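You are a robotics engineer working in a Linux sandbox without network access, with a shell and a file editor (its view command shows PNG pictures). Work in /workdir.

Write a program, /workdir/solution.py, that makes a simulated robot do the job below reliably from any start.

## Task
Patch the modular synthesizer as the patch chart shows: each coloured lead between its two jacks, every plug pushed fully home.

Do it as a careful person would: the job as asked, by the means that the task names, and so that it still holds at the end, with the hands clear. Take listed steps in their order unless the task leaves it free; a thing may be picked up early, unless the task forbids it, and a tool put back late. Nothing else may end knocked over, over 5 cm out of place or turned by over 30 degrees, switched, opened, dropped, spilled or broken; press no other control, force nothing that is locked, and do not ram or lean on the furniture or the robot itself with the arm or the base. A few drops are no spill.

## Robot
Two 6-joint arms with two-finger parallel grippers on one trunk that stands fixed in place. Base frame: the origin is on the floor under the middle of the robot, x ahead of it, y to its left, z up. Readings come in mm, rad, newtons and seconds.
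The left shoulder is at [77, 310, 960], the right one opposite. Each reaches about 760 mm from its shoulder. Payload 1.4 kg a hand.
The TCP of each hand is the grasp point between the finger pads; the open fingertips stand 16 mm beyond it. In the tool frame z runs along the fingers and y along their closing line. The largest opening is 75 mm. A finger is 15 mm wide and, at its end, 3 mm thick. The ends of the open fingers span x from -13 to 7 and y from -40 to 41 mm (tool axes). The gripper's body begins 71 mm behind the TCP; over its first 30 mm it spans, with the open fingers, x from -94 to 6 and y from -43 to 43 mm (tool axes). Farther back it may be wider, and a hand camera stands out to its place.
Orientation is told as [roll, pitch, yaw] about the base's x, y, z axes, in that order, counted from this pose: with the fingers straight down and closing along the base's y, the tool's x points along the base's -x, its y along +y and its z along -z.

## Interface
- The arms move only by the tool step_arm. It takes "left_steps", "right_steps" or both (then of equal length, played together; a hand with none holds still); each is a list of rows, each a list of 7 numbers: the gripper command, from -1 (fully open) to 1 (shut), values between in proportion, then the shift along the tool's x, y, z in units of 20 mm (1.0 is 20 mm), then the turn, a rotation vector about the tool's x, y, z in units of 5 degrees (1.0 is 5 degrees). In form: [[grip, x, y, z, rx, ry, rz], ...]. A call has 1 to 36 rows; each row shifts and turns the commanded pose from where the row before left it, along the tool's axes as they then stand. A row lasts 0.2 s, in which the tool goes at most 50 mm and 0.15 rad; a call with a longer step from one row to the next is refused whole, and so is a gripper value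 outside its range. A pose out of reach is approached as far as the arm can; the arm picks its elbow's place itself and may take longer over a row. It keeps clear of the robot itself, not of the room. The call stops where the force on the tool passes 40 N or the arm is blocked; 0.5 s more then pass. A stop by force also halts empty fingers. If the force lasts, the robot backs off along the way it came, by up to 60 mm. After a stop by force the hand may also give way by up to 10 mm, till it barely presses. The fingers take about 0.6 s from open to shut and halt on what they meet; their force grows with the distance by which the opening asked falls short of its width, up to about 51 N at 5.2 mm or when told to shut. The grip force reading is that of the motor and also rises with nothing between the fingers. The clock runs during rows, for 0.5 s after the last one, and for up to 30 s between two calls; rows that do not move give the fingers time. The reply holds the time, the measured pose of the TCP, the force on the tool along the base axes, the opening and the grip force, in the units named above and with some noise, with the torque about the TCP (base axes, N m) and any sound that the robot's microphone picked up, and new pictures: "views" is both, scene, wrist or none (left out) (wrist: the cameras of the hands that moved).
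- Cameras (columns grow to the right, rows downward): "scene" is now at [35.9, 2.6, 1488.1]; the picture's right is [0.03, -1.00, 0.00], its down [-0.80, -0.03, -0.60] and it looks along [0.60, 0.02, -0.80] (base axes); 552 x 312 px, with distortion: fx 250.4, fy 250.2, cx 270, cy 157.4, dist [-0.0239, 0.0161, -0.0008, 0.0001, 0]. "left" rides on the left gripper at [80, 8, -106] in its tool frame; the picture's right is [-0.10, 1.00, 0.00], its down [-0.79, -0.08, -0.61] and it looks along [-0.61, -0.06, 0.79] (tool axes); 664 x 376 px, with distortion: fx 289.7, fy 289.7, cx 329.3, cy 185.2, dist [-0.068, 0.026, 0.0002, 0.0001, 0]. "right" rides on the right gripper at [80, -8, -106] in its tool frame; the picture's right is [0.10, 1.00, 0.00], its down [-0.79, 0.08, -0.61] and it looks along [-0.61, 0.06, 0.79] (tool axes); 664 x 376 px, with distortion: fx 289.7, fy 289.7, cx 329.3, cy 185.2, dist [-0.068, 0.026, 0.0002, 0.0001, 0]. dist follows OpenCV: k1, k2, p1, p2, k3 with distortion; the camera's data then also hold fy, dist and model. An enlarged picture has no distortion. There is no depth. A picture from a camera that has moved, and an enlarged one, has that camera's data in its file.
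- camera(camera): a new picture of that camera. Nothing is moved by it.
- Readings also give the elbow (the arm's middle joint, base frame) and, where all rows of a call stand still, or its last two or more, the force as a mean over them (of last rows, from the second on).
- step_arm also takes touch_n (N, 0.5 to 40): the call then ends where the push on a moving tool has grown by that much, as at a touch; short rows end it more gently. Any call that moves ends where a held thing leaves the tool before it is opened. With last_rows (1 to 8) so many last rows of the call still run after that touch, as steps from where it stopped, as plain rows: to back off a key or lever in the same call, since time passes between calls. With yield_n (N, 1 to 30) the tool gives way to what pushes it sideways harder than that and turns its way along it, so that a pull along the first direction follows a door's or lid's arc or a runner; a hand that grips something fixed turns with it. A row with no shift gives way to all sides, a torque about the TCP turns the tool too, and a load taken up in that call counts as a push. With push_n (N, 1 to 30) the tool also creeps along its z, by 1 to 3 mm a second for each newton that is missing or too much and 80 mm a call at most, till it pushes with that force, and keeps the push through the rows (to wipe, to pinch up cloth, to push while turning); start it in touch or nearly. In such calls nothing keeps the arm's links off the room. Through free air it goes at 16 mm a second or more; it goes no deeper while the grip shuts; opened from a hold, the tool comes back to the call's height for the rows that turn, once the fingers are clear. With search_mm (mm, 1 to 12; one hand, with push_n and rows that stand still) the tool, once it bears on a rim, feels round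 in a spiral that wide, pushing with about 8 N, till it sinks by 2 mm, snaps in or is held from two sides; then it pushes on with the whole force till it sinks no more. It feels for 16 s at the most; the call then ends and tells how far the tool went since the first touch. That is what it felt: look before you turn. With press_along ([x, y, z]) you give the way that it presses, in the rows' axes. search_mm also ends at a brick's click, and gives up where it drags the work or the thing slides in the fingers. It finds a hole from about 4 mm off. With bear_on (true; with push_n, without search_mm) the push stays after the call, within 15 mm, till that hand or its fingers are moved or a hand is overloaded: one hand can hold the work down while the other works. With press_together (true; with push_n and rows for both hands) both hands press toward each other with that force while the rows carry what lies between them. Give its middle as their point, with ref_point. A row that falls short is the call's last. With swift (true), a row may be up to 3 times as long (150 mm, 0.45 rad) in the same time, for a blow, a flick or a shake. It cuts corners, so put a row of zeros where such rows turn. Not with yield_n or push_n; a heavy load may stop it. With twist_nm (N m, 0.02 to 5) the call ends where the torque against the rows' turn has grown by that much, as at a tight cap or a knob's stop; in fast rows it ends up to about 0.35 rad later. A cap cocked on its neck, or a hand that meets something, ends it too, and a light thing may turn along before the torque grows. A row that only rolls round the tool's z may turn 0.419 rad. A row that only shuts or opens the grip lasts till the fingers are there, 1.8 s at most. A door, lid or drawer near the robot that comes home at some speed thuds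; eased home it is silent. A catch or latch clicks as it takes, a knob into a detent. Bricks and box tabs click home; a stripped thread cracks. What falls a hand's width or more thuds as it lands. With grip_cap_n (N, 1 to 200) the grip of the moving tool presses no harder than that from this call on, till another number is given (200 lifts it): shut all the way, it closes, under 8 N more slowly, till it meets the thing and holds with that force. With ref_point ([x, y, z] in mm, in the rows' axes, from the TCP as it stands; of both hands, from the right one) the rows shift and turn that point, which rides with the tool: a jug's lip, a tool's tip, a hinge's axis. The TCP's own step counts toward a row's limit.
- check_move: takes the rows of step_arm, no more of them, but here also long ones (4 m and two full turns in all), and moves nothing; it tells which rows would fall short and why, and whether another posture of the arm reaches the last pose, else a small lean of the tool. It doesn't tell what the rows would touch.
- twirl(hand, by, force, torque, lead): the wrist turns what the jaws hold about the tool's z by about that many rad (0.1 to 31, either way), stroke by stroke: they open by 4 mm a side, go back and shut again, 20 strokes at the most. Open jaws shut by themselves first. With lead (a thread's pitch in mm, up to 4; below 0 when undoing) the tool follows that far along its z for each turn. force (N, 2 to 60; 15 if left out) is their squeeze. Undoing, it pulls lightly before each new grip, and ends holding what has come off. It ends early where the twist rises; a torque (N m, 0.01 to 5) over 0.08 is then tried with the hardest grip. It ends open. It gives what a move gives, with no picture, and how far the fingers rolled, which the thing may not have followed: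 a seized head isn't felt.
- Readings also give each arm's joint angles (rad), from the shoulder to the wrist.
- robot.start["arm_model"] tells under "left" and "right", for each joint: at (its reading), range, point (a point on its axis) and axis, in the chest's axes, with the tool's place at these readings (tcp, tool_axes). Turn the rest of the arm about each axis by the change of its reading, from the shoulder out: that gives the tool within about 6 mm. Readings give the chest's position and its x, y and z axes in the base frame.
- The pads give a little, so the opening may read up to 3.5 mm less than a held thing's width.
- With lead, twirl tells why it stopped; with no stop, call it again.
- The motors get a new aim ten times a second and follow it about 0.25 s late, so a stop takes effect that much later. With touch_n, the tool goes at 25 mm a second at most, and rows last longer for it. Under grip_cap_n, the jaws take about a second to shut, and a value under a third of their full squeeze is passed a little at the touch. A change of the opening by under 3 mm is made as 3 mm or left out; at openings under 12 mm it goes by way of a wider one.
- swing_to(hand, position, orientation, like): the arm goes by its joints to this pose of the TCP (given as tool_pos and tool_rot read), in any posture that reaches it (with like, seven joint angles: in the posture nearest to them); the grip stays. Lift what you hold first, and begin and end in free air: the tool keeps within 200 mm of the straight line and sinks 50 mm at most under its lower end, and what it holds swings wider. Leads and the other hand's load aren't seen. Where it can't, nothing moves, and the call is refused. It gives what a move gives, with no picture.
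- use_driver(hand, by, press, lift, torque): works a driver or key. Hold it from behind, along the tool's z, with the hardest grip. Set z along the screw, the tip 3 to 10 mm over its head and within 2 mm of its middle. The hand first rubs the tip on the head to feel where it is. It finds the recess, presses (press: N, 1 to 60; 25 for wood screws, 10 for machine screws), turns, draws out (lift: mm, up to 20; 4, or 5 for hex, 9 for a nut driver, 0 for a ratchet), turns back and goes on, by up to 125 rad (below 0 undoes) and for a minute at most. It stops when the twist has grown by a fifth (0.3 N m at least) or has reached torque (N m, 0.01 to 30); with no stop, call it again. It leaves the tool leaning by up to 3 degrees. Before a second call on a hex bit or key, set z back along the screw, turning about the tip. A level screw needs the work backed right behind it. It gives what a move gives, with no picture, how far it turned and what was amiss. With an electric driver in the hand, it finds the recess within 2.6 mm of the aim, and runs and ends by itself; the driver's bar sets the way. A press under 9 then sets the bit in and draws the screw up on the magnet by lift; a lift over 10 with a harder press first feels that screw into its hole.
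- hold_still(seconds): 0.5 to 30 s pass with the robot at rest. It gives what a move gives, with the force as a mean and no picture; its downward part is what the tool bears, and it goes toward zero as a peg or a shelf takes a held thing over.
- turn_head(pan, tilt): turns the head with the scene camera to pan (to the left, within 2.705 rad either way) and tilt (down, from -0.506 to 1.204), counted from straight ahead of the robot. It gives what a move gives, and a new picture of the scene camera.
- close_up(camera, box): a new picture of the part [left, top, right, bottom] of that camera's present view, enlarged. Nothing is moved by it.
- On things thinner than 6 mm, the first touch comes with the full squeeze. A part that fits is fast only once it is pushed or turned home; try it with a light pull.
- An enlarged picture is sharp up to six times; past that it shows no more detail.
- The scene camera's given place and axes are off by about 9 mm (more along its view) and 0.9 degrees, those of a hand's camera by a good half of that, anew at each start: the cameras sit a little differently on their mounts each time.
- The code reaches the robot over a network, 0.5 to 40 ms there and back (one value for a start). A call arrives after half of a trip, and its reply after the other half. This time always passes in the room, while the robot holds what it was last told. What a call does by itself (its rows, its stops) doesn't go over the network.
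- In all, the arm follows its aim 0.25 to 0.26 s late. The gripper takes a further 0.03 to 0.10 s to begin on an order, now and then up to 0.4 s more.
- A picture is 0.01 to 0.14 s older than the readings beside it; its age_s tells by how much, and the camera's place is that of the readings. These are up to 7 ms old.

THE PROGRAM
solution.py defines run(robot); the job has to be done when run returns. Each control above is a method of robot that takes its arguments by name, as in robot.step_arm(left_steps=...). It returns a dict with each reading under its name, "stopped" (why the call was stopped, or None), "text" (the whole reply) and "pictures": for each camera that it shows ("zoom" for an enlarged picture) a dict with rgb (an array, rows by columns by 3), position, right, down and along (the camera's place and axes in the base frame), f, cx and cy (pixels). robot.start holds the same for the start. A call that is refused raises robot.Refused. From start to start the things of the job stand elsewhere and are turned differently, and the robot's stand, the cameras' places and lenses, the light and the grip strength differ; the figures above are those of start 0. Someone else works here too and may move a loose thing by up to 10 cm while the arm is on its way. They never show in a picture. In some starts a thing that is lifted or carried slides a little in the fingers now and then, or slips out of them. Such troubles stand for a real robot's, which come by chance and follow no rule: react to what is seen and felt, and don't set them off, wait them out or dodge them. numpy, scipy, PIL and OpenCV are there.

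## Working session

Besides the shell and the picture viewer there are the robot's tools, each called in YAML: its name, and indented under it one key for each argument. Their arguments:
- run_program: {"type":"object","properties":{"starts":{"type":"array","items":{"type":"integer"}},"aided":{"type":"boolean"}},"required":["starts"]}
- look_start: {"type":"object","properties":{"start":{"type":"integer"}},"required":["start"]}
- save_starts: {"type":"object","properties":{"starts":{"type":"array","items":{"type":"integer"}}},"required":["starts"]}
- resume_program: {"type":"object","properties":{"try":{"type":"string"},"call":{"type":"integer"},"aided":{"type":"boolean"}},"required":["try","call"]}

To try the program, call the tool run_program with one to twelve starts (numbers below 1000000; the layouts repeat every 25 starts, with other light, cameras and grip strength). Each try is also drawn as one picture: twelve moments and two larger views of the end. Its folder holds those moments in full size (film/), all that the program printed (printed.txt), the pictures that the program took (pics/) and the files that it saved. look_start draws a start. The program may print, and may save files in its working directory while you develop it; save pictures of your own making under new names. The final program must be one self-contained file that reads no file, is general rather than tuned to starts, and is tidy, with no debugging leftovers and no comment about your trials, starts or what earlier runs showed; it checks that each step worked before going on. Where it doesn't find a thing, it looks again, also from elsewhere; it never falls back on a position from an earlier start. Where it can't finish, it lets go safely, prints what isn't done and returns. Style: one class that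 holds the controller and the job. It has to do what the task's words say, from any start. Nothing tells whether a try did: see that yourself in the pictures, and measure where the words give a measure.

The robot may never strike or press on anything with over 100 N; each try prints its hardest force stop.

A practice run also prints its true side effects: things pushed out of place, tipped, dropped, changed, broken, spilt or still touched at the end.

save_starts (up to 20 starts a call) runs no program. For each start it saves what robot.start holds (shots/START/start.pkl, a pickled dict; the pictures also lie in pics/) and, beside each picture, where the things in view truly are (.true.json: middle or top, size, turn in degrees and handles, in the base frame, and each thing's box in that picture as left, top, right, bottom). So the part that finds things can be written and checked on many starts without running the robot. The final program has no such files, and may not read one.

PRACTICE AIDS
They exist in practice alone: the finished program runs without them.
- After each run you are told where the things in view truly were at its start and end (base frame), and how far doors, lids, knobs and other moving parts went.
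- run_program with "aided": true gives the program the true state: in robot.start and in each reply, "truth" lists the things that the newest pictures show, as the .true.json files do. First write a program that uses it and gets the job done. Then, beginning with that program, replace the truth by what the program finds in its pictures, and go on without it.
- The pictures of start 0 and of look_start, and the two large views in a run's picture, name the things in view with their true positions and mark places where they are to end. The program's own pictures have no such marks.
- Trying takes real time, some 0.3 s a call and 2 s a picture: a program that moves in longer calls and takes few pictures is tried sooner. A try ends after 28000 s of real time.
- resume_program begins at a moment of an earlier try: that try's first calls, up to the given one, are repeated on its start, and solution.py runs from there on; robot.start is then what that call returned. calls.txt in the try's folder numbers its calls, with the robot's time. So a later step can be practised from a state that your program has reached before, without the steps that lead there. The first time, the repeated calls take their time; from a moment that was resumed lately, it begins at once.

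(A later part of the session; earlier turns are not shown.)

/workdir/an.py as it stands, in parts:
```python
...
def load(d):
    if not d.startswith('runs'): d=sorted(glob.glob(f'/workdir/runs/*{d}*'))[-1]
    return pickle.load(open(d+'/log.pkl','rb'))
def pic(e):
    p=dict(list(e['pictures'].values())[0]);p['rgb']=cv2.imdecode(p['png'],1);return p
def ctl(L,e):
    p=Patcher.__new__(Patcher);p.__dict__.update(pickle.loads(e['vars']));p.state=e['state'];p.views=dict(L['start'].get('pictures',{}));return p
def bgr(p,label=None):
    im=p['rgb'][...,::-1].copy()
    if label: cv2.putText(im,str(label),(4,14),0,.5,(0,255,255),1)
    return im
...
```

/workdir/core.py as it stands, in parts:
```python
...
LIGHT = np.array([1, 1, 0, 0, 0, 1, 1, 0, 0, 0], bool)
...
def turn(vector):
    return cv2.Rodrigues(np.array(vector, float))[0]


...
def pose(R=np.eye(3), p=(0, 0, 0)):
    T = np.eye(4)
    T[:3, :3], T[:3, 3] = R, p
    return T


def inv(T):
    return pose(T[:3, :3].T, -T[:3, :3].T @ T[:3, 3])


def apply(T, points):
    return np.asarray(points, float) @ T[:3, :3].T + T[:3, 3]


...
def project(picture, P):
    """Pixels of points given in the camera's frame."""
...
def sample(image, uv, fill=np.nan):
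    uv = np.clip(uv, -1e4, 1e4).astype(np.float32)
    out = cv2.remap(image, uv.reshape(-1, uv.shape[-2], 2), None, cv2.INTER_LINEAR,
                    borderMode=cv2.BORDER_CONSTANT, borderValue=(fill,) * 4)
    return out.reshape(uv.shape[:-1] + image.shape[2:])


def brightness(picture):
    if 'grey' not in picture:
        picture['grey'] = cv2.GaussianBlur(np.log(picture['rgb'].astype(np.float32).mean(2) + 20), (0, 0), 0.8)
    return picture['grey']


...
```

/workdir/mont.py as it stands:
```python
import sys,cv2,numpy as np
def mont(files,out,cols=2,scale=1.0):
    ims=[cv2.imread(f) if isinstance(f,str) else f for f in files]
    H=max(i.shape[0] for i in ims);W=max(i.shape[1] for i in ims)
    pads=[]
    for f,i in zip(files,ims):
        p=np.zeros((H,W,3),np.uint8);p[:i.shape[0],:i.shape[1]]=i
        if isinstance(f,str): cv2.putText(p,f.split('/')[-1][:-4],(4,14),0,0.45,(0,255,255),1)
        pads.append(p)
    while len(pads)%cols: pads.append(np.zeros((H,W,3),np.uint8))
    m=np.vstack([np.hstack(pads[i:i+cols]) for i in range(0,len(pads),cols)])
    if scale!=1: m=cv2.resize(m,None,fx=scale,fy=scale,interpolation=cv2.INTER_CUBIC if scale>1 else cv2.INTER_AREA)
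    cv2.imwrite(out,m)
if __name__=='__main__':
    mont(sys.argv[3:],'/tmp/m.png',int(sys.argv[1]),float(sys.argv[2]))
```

View /tmp/m.png

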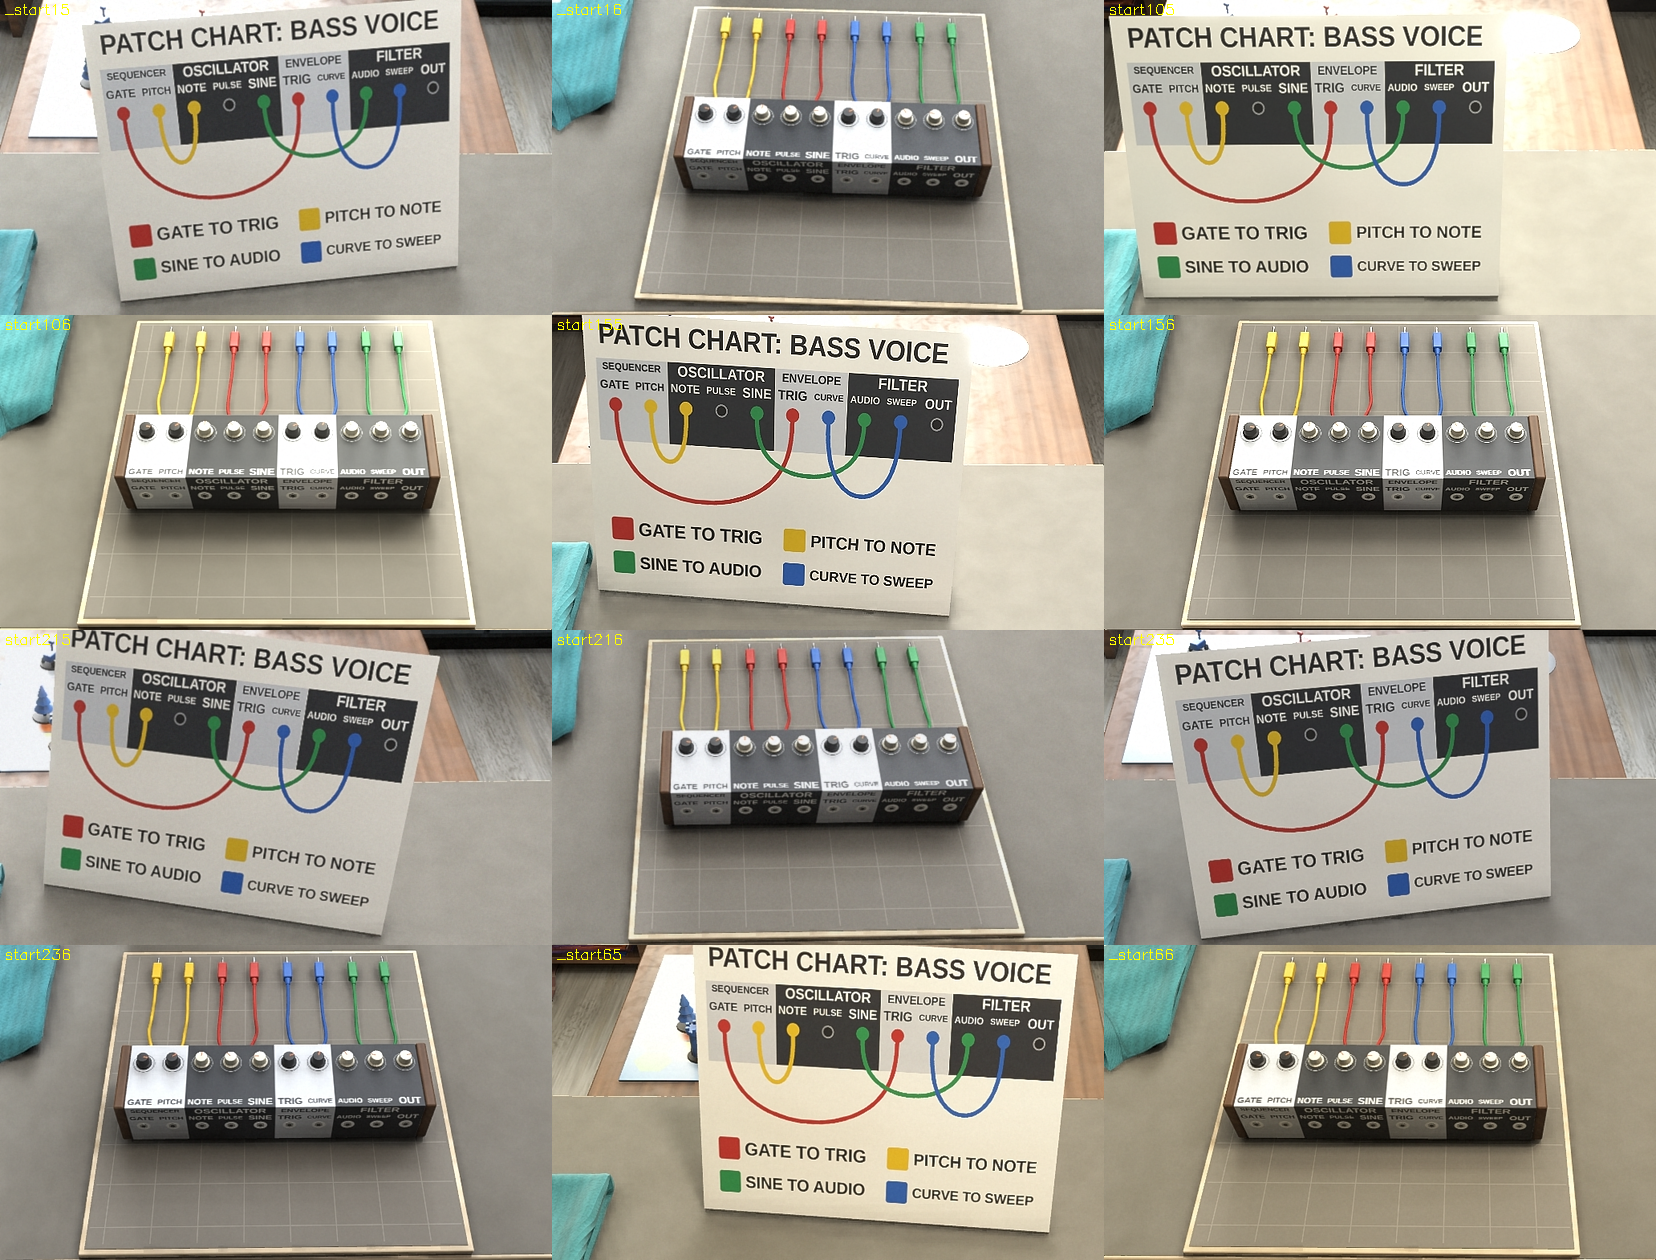

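```bash
cd /workdir && cat > v2.py <<'E'
HUES = {'red': (0, 13), 'yellow': (50, 14), 'green': (142, 28), 'blue': (222, 18)}
PLUG_W, PLUG_L, PIN_L, CONE_L = 12.0, 28.0, 14.0, 9.0


def tinted(picture, colour):
    """How surely each pixel has a lead's colour, after balancing on the picture's grey parts."""
    if 'hsv' not in picture:
        rgb = cv2.GaussianBlur(picture['rgb'].astype(np.float32), (0, 0), 0.6)
        lit = rgb[::3, ::3].reshape(-1, 3)
        lit = np.r_[lit[(lit.max(1) > 50) & (lit.max(1) < 240)], np.ones((1, 3), np.float32)]
        tint = lit / lit.mean(1, keepdims=True)
        white = np.median(tint, 0)
        for _ in range(2):
            spread = np.abs(tint - white).max(1)
            white = np.median(tint[spread <= np.median(spread)], 0)
        picture['hsv'] = cv2.split(cv2.cvtColor(rgb / white, cv2.COLOR_RGB2HSV))
    hue, saturation, value = picture['hsv']
    middle, width = HUES[colour]
    off = np.abs((hue - middle + 180) % 360 - 180)
    return np.clip((saturation * value / (value + 15) - 0.12) / 0.22, 0, 1) * np.clip((width - off) / 6 + 0.5, 0, 1)


def read_chart(picture):
    """The two jacks of each colour, from the chart's row of dots; None where that row isn't made out."""
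    dots = []
    for colour in HUES:
        depth = cv2.distanceTransform((tinted(picture, colour) > 0.5).astype(np.uint8), cv2.DIST_L2, 5)
        depth = cv2.GaussianBlur(depth, (0, 0), 1.2)
        rows, columns = np.nonzero((depth == cv2.dilate(depth, np.ones((15, 15)))) & (depth > 1.8))
        dots += sorted(((depth[v, u], u, v, colour) for u, v in zip(columns, rows)), reverse=True)[:8]
    dots.sort(key=lambda dot: dot[1])
    uv, grey = np.array([dot[1:3] for dot in dots], float), brightness(picture)
    best, chart = 0.8, None
    for first, last in itertools.combinations(range(len(dots)), 2):
        along = uv[last] - uv[first]
        length = np.linalg.norm(along)
        if length < 80:
            continue
        along /= length
        row = [i for i in range(first, last + 1) if abs((uv[i] - uv[first]) @ [-along[1], along[0]]) < length / 70]
        if sorted(dots[i][3] for i in row) != sorted(2 * list(HUES)):
            continue
        gaps = np.diff(uv[row] @ along)
        steps = gaps / np.median(gaps)
        if np.abs(steps - steps.round()).max() > 0.25 or steps.min() < 0.5:
            continue
        slots = np.r_[0, np.cumsum(steps.round())].astype(int)
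        for shift in range(len(LIGHT) - slots[-1]):
            curve = np.polyfit(slots + shift, uv[row], 2)
            beside = np.arange(len(LIGHT))[:, None] + [-0.36, 0.36]
            shade = sample(grey, np.stack([np.polyval(c, beside) for c in curve.T], -1), 0).mean(1)
            match = np.corrcoef(shade, LIGHT)[0, 1]
            if match > best:
                best, chart = match, {c: [int(s + shift) for i, s in zip(row, slots) if dots[i][3] == c] for c in HUES}
    return chart


def plug_surface():
    """Points on a plug's rounded body: the origin is the pin's foot, and x runs along the pin."""
    radius = 1.6
    a, b = np.meshgrid(*[np.linspace(0, np.pi / 2, 4)] * 2)
    corner = radius * np.stack([np.cos(a) * np.cos(b), np.sin(a) * np.cos(b), np.sin(b)], -1).reshape(-1, 3)
    corner += np.array([PLUG_L, PLUG_W, PLUG_W]) / 2 - radius
    return np.concatenate([corner * signs for signs in itertools.product((1, -1), repeat=3)]) - [PLUG_L / 2, 0, 0]


PLUG_SURFACE = plug_surface()
PLUG_TAIL = np.array([(x, r * np.cos(a), r * np.sin(a)) for x, r in ((-PLUG_L, 4.5), (-PLUG_L - CONE_L - 4, 2.0))
                      for a in np.arange(12) * np.pi / 6])


def flatten(picture, image, camera, middle, half):
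    """The image as it falls on the level plane through a point, at 1 mm a pixel; rows run along y."""
    x, y = np.meshgrid(*[np.arange(-size, size + 1.0) for size in half])
    return sample(image, project(picture, apply(inv(camera), np.stack([x, y, 0 * x], -1) + middle)), 0)


def plug_pattern(eye, heading):
    """Weights that add up to one over a plug's outline on the plane of its axis, and to minus one round it."""
    mask = np.zeros((101, 101), np.uint8)
    for part in (PLUG_TAIL, PLUG_SURFACE):
        points = (part + [PLUG_L / 2, 0, 0]) @ turn([0, 0, heading]).T
        points = (eye + (points - eye) * eye[2] / (eye[2] - points[:, 2:]))[:, :2]
        cv2.fillConvexPoly(mask, cv2.convexHull(np.int32((points + 50) * 8)), 1, shift=3)
    x, y = np.meshgrid(*[np.arange(-50, 51)] * 2)
    ahead = x * np.cos(heading) + y * np.sin(heading) > -PLUG_L / 2 - CONE_L
    away = cv2.distanceTransform(1 - mask, cv2.DIST_L2, 3)
    inside, around = cv2.erode(mask, np.ones((2, 2))) > 0, (away > 0.5) & (away < 4) & ahead
    return (inside / inside.sum() - around / around.sum()).astype(np.float32)


def find_plugs(picture, image, camera, middle, half, headings=np.radians(np.arange(-180, 180, 6))):
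    """Scores and poses of the plugs that lie with their axis in the level plane through a point, best first."""
    flat = flatten(picture, image, camera, middle, np.add(half, 50))
    scores = np.array([cv2.matchTemplate(flat, plug_pattern(camera[:3, 3] - middle, heading), cv2.TM_CCORR)
                       for heading in headings])
    best, found = scores.max(0), []
    while best.max() > 0.5 and len(found) < 3:
        _, score, _, (a, b) = cv2.minMaxLoc(best)
        R = turn([0, 0, headings[scores[:, b, a].argmax()]])
        found.append((score, pose(R, middle + np.array([a - half[0], b - half[1], 0]) + R[:, 0] * PLUG_L / 2)))
        x, y = np.meshgrid(np.arange(best.shape[1]) - a, np.arange(best.shape[0]) - b)
        best[(np.abs(x * R[0, 0] + y * R[1, 0]) < 26) & (np.abs(x * R[0, 1] + y * R[1, 1]) < 10)] = 0
    return found


def trace_cable(picture, image, camera, plug, height):
    """Points, 5 mm apart, along the cable that leaves a plug, as far as it shows on the plane at that height."""
    eye, point = camera[:3, 3], apply(plug, [-PLUG_L - CONE_L, 0, 0])
    point = eye + (point - eye) * (eye[2] - height) / (eye[2] - point[2])
    heading, path, doubt = np.arctan2(-plug[1, 0], -plug[0, 0]), [], 0
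    bends = np.radians(np.arange(-36, 37, 4))
    while len(path) < 52 and doubt < 3:
        ways = np.stack([np.cos(heading + bends), np.sin(heading + bends), 0 * bends], -1)[:, None]
        ahead, aside = point + ways * np.arange(3, 13)[:, None], ways[..., [1, 0, 2]] * [-1, 1, 0]
        shade = {d: sample(image, project(picture, apply(inv(camera), ahead + d * aside)), 0).mean(1)
                 for d in (-4, -1, 0, 1, 4)}
        line = (shade[-1] + shade[0] + shade[1]) / 3
        i = (line - 0.25 * (shade[-4] + shade[4]) - 0.25 * bends ** 2).argmax()
        doubt = doubt + 1 if line[i] < 0.25 else 0
        heading, point = heading + bends[i], point + 5 * ways[i, 0]
        path.append(point)
    return np.array(path[:len(path) - doubt]).reshape(-1, 3)
E
cat > /tmp/a.py <<'E'
exec(open('/workdir/an.py').read());import itertools
exec(open('/workdir/v2.py').read())
ims=[]
def go(L,e):
    p=ctl(L,e);P=pic(e);cam=inv(p.synth)@p.head;im=bgr(P)
    im=cv2.resize(im,None,fx=2,fy=2);P2=lambda X:project(P,apply(inv(cam),X))*2+.5
    t=time.time()
    for c in HUES:
        s=tinted(P,c)
        f=find_plugs(P,s,cam,np.array([80,0,2.]),(240,400))
        print(c,[(round(a,2),apply(T,[-11.5,0,0]).round(0).tolist(),round(np.degrees(np.arctan2(T[1,0],T[0,0])))) for a,T in f])
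        for a,T in f:
            dots(im,P2(apply(T,[(0,0,0),(14,0,0),(-28,0,0)])),(255,0,255),2)
            tr=trace_cable(P,s,cam,T,-1)
            if len(tr): dots(im,P2(tr),(255,255,255),1)
    print(time.time()-t)
    ims.append(im)
for d in sorted(glob.glob('runs/007*')):
    L=load(d)
    for e in L['log']:
        if e['n']==5: print(read_chart(pic(e)))
        if e['n']==6 and d[-2:] in('t1','10','21'): go(L,e)
for r,n in(('010',53),('009',65),('010',70),('011',105)):
    L=load(r);e=[e for e in L['log'] if e['n']==n][0];go(L,e)
mont(ims,'/tmp/m.png',2,.9)
E
python3 /tmp/a.py
```

```text
{'red': [0, 5], 'yellow': [1, 2], 'green': [4, 7], 'blue': [6, 8]}
red [(0.83, [262.0, 23.0, 2.0], 0), (0.81, [264.0, 67.0, 2.0], 0), (0.56, [232.0, 67.0, 2.0], -180)]
yellow [(0.7, [263.0, 114.0, 2.0], 6), (0.65, [262.0, 158.0, 2.0], 6), (0.59, [236.0, 113.0, 2.0], 0)]
green [(0.88, [262.0, -113.0, 2.0], 0), (0.86, [262.0, -157.0, 2.0], 0), (0.54, [232.0, -113.0, 2.0], -180)]
blue [(0.85, [264.0, -23.0, 2.0], 0), (0.83, [264.0, -67.0, 2.0], 0), (0.59, [232.0, -67.0, 2.0], -180)]
2.0081124305725098
{'red': [0, 5], 'yellow': [1, 2], 'green': [4, 7], 'blue': [6, 8]}
red [(0.8, [264.0, 67.0, 2.0], 0), (0.79, [264.0, 23.0, 2.0], 0), (0.56, [238.0, 23.0, 2.0], 0)]
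yellow [(0.66, [240.0, 157.0, 2.0], 0), (0.66, [240.0, 113.0, 2.0], 0), (0.56, [150.0, 158.0, 2.0], -180)]
green [(0.8, [264.0, -113.0, 2.0], 0), (0.58, [240.0, -157.0, 2.0], 0), (0.51, [232.0, -113.0, 2.0], -180)]
blue [(0.85, [264.0, -23.0, 2.0], 0), (0.84, [264.0, -67.0, 2.0], 0), (0.57, [234.0, -23.0, 2.0], -180)]
1.9105541706085205
{'red': [0, 5], 'yellow': [1, 2], 'green': [4, 7], 'blue': [6, 8]}
{'red': [0, 5], 'yellow': [1, 2], 'green': [4, 7], 'blue': [6, 8]}
red [(0.88, [262.0, 67.0, 2.0], 0), (0.87, [264.0, 22.0, 2.0], 0), (0.53, [233.0, 24.0, 2.0], 174)]
yellow [(0.84, [262.0, 113.0, 2.0], 0), (0.83, [262.0, 157.0, 2.0], 0), (0.56, [232.0, 114.0, 2.0], 174)]
green [(0.87, [262.0, -158.0, 2.0], 0), (0.87, [262.0, -114.0, 2.0], 0), (0.5, [232.0, -112.0, 2.0], 174)]
blue [(0.89, [264.0, -24.0, 2.0], 0), (0.88, [264.0, -68.0, 2.0], 0), (0.53, [233.0, -22.0, 2.0], 174)]
1.8134286403656006
{'red': [0, 5], 'yellow': [1, 2], 'green': [4, 7], 'blue': [6, 8]}
{'red': [0, 5], 'yellow': [1, 2], 'green': [4, 7], 'blue': [6, 8]}
red [(0.84, [264.0, 23.0, 2.0], 0), (0.83, [264.0, 67.0, 2.0], 0), (0.58, [234.0, 23.0, 2.0], -180)]
yellow [(0.73, [265.0, 113.0, 2.0], 6), (0.71, [264.0, 158.0, 2.0], 6), (0.61, [150.0, 158.0, 2.0], -180)]
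green [(0.86, [29.0, -349.0, 2.0], -30), (0.78, [34.0, -289.0, 2.0], 12)]
blue [(0.82, [264.0, -68.0, 2.0], 0), (0.82, [264.0, -23.0, 2.0], 0), (0.57, [234.0, -67.0, 2.0], -180)]
1.8218798637390137
red [(0.84, [264.0, 23.0, 2.0], 0), (0.83, [264.0, 67.0, 2.0], 0), (0.58, [234.0, 23.0, 2.0], -180)]
yellow [(0.72, [265.0, 113.0, 2.0], 6), (0.71, [264.0, 158.0, 2.0], 6), (0.61, [150.0, 158.0, 2.0], -180)]
green [(0.87, [27.0, -280.0, 2.0], -24), (0.79, [37.0, -254.0, 2.0], 12)]
blue [(0.82, [264.0, -68.0, 2.0], 0), (0.82, [264.0, -23.0, 2.0], 0), (0.57, [234.0, -67.0, 2.0], -180)]
1.641533613204956
red [(0.84, [264.0, 23.0, 2.0], 0), (0.83, [264.0, 67.0, 2.0], 0), (0.58, [234.0, 23.0, 2.0], -180)]
yellow [(0.72, [265.0, 113.0, 2.0], 6), (0.71, [265.0, 157.0, 2.0], 6), (0.61, [150.0, 158.0, 2.0], -180)]
green [(0.79, [-94.0, -232.0, 2.0], -66)]
blue [(0.82, [264.0, -68.0, 2.0], 0), (0.81, [266.0, -23.0, 2.0], 0), (0.57, [234.0, -23.0, 2.0], -180)]
1.6456809043884277
red [(0.85, [264.0, 23.0, 2.0], 0), (0.84, [264.0, 67.0, 2.0], 0), (0.58, [234.0, 67.0, 2.0], -180)]
yellow [(0.74, [263.0, 113.0, 2.0], 6), (0.72, [264.0, 157.0, 2.0], 6), (0.58, [232.0, 113.0, 2.0], -180)]
green [(0.9, [-26.0, -86.0, 2.0], 30), (0.79, [-102.0, -234.0, 2.0], -84)]
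blue [(0.83, [264.0, -23.0, 2.0], 0), (0.83, [264.0, -68.0, 2.0], 0), (0.57, [234.0, -67.0, 2.0], -180)]
1.6654837131500244
```

View /tmp/m.png

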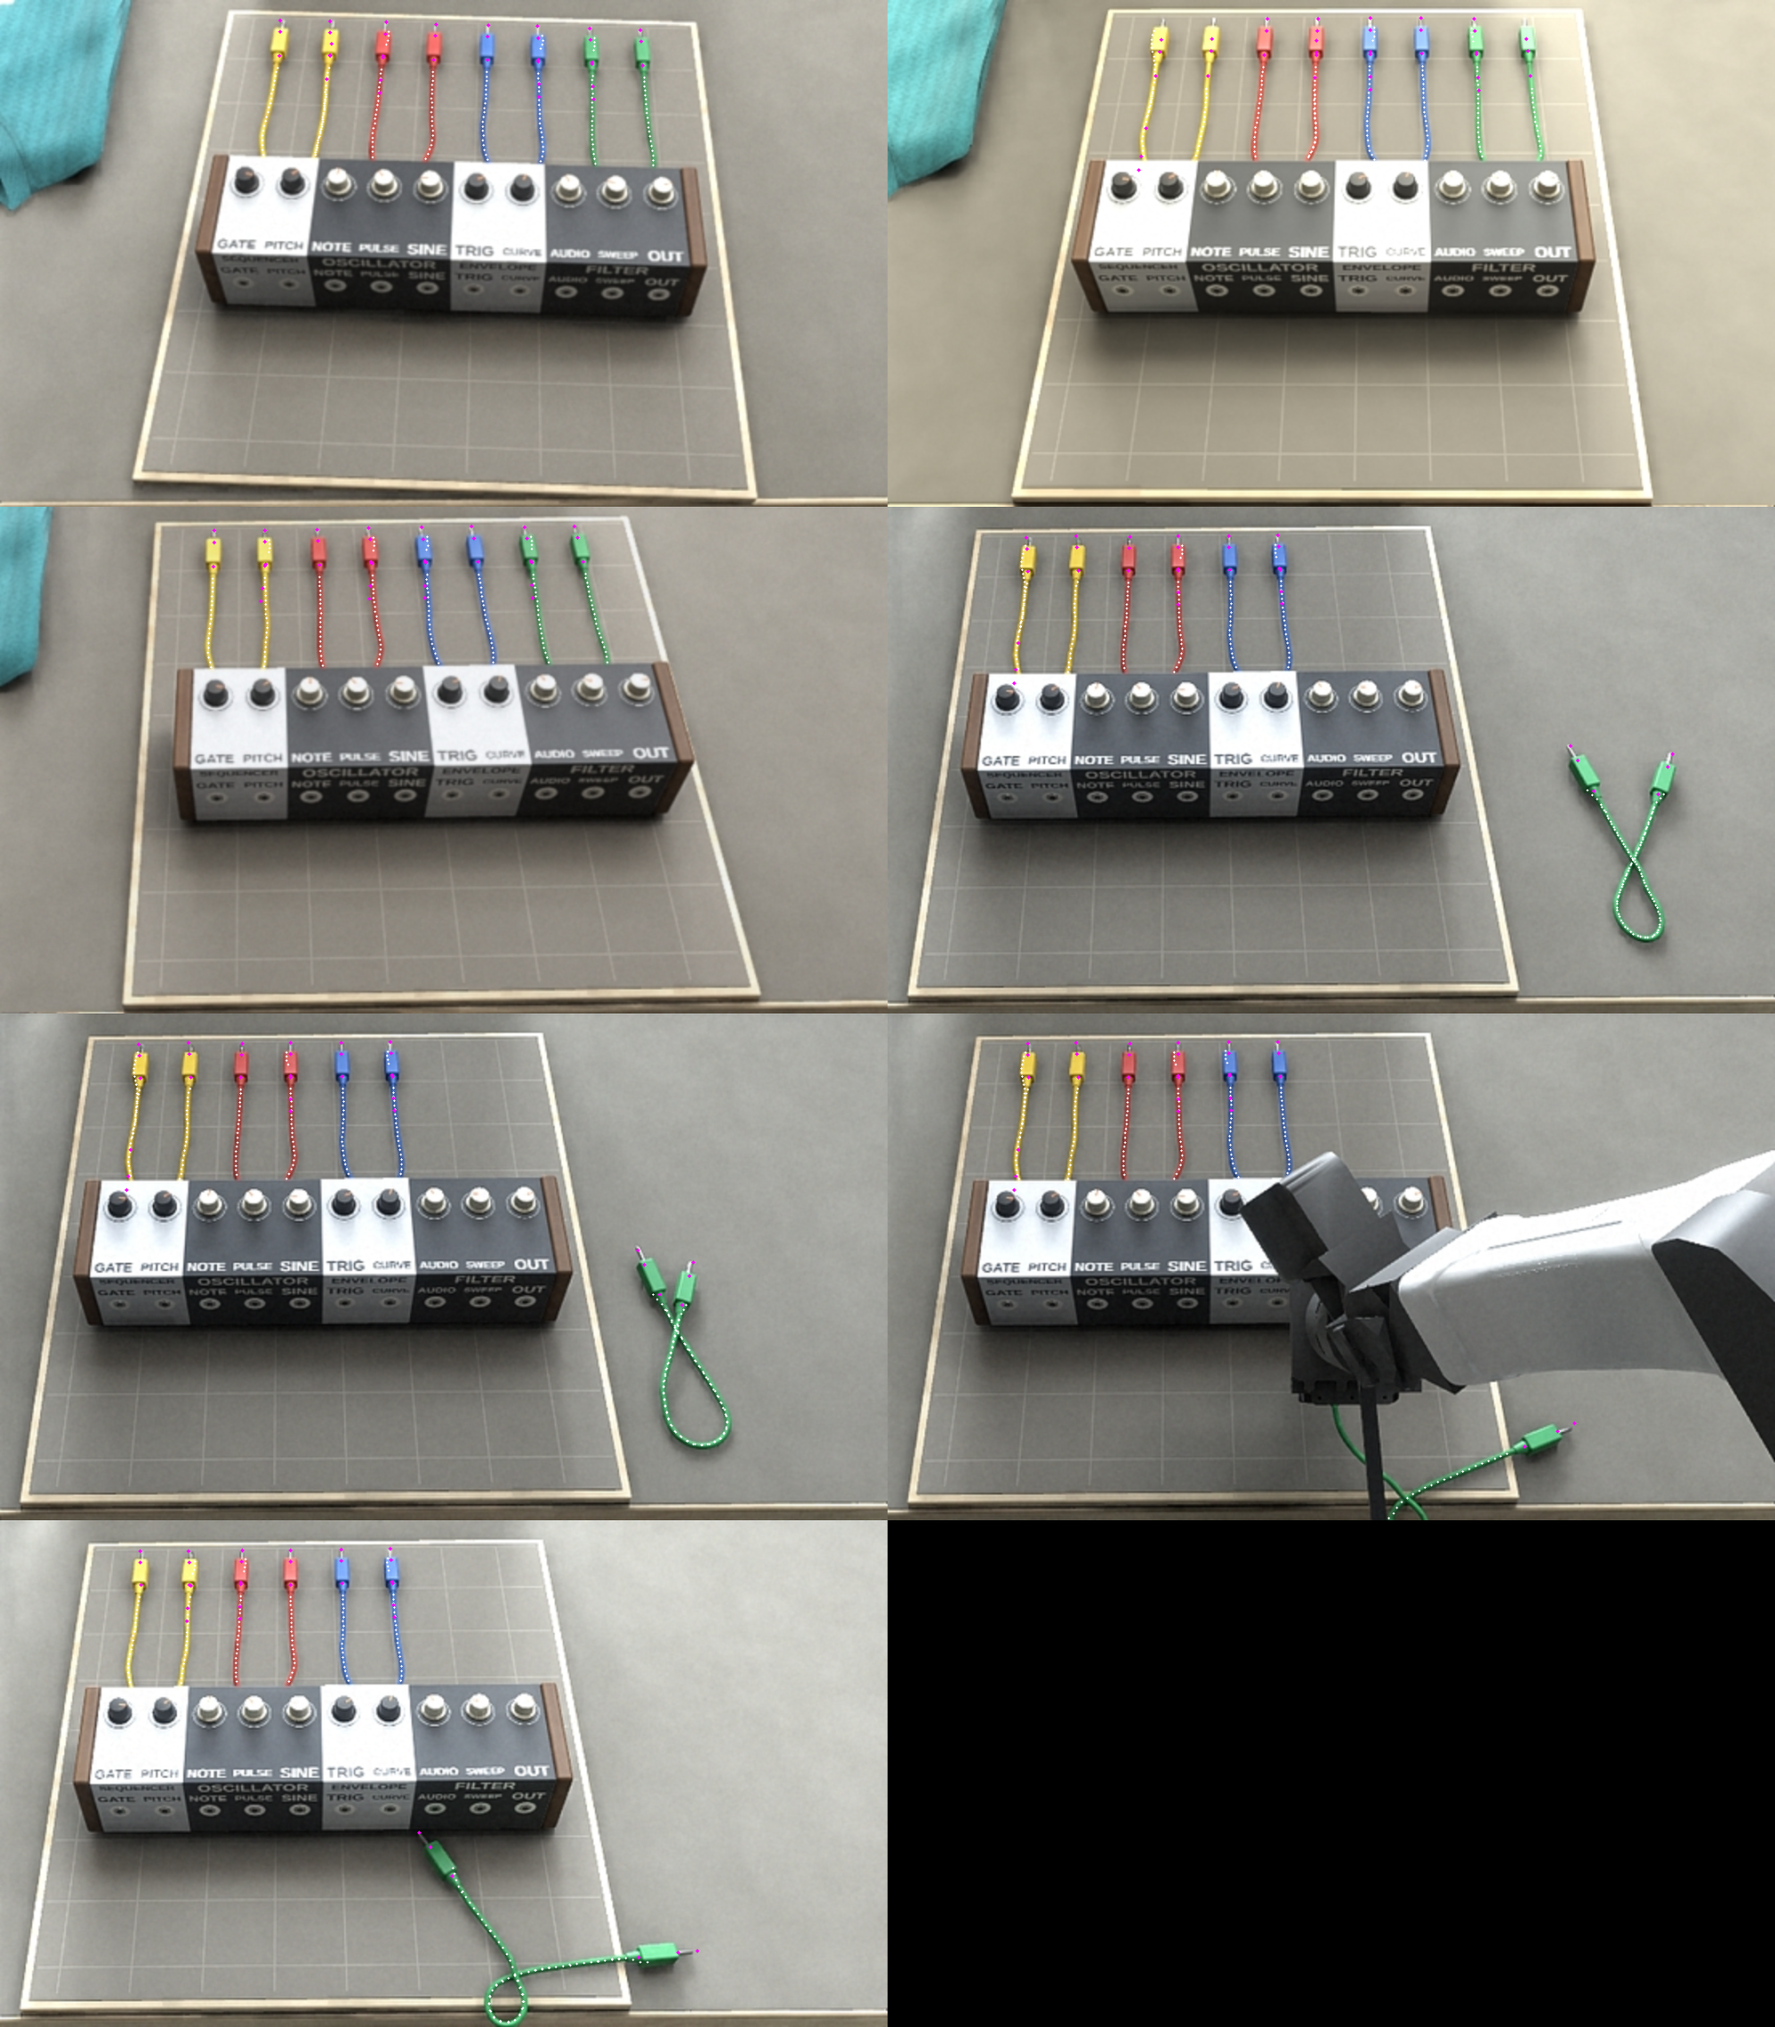

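```bash
cd /workdir && cat > /tmp/a.py <<'E'
exec(open('/workdir/an.py').read());import itertools
exec(open('/workdir/v2.py').read())
ims=[]
for r in ('007_start10','007_start15','007_start6'):
    L=load(r);e=[e for e in L['log'] if e['n']==6][0];P=pic(e)
    im=bgr(P)[:70,140:430];ims.append(cv2.resize(im,None,fx=6,fy=6,interpolation=cv2.INTER_NEAREST))
    s=np.max([tinted(P,c) for c in HUES],0)[:70,140:430]
    ims.append(cv2.resize(cv2.cvtColor(np.uint8(s*255),cv2.COLOR_GRAY2BGR),None,fx=6,fy=6,interpolation=cv2.INTER_NEAREST))
    if r.endswith('10'):
        for v in (24,):
            for u0 in (160,390):
                print(P['rgb'][v,u0:u0+16].T);print(P['hsv'][0][v,u0:u0+16],P['hsv'][1][v,u0:u0+16])
mont(ims,'/tmp/m.png',1,.8)
E
python3 /tmp/a.py
```

```text
[[178 174 173 161 213 255 255 254 254 255 255 255 255 222 200 168]
 [169 165 164 151 205 254 255 254 254 255 255 255 252 197 174 150]
 [150 145 140 109 127 151 147 148 150 152 152 145 130  82  93 106]]
[17.63 30.71 46.08 54.23 60.41 65.25 66.22 66.36 66.51 66.58 66.53 65.49 61.01 52.59 47.84 44.14] [0.02 0.03 0.08 0.2  0.29 0.33 0.35 0.34 0.34 0.33 0.33 0.36 0.42 0.52 0.45 0.27]
[[196 193 147  87 183 209 206 211 212 212 213 196 192 218 220 226]
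 [190 193 163 130 243 255 254 255 255 255 255 246 227 228 216 219]
 [169 170 132  85 192 222 219 224 226 227 226 203 184 196 191 196]]
[177.96 153.45 138.33 140.59 155.75 169.81 172.94 176.27 178.98 179.83 176.11 162.97 154.07 153.75 161.31 193.74] [0.01 0.05 0.14 0.3  0.27 0.22 0.21 0.2  0.2  0.2  0.2  0.22 0.17 0.09 0.03 0.01]
```

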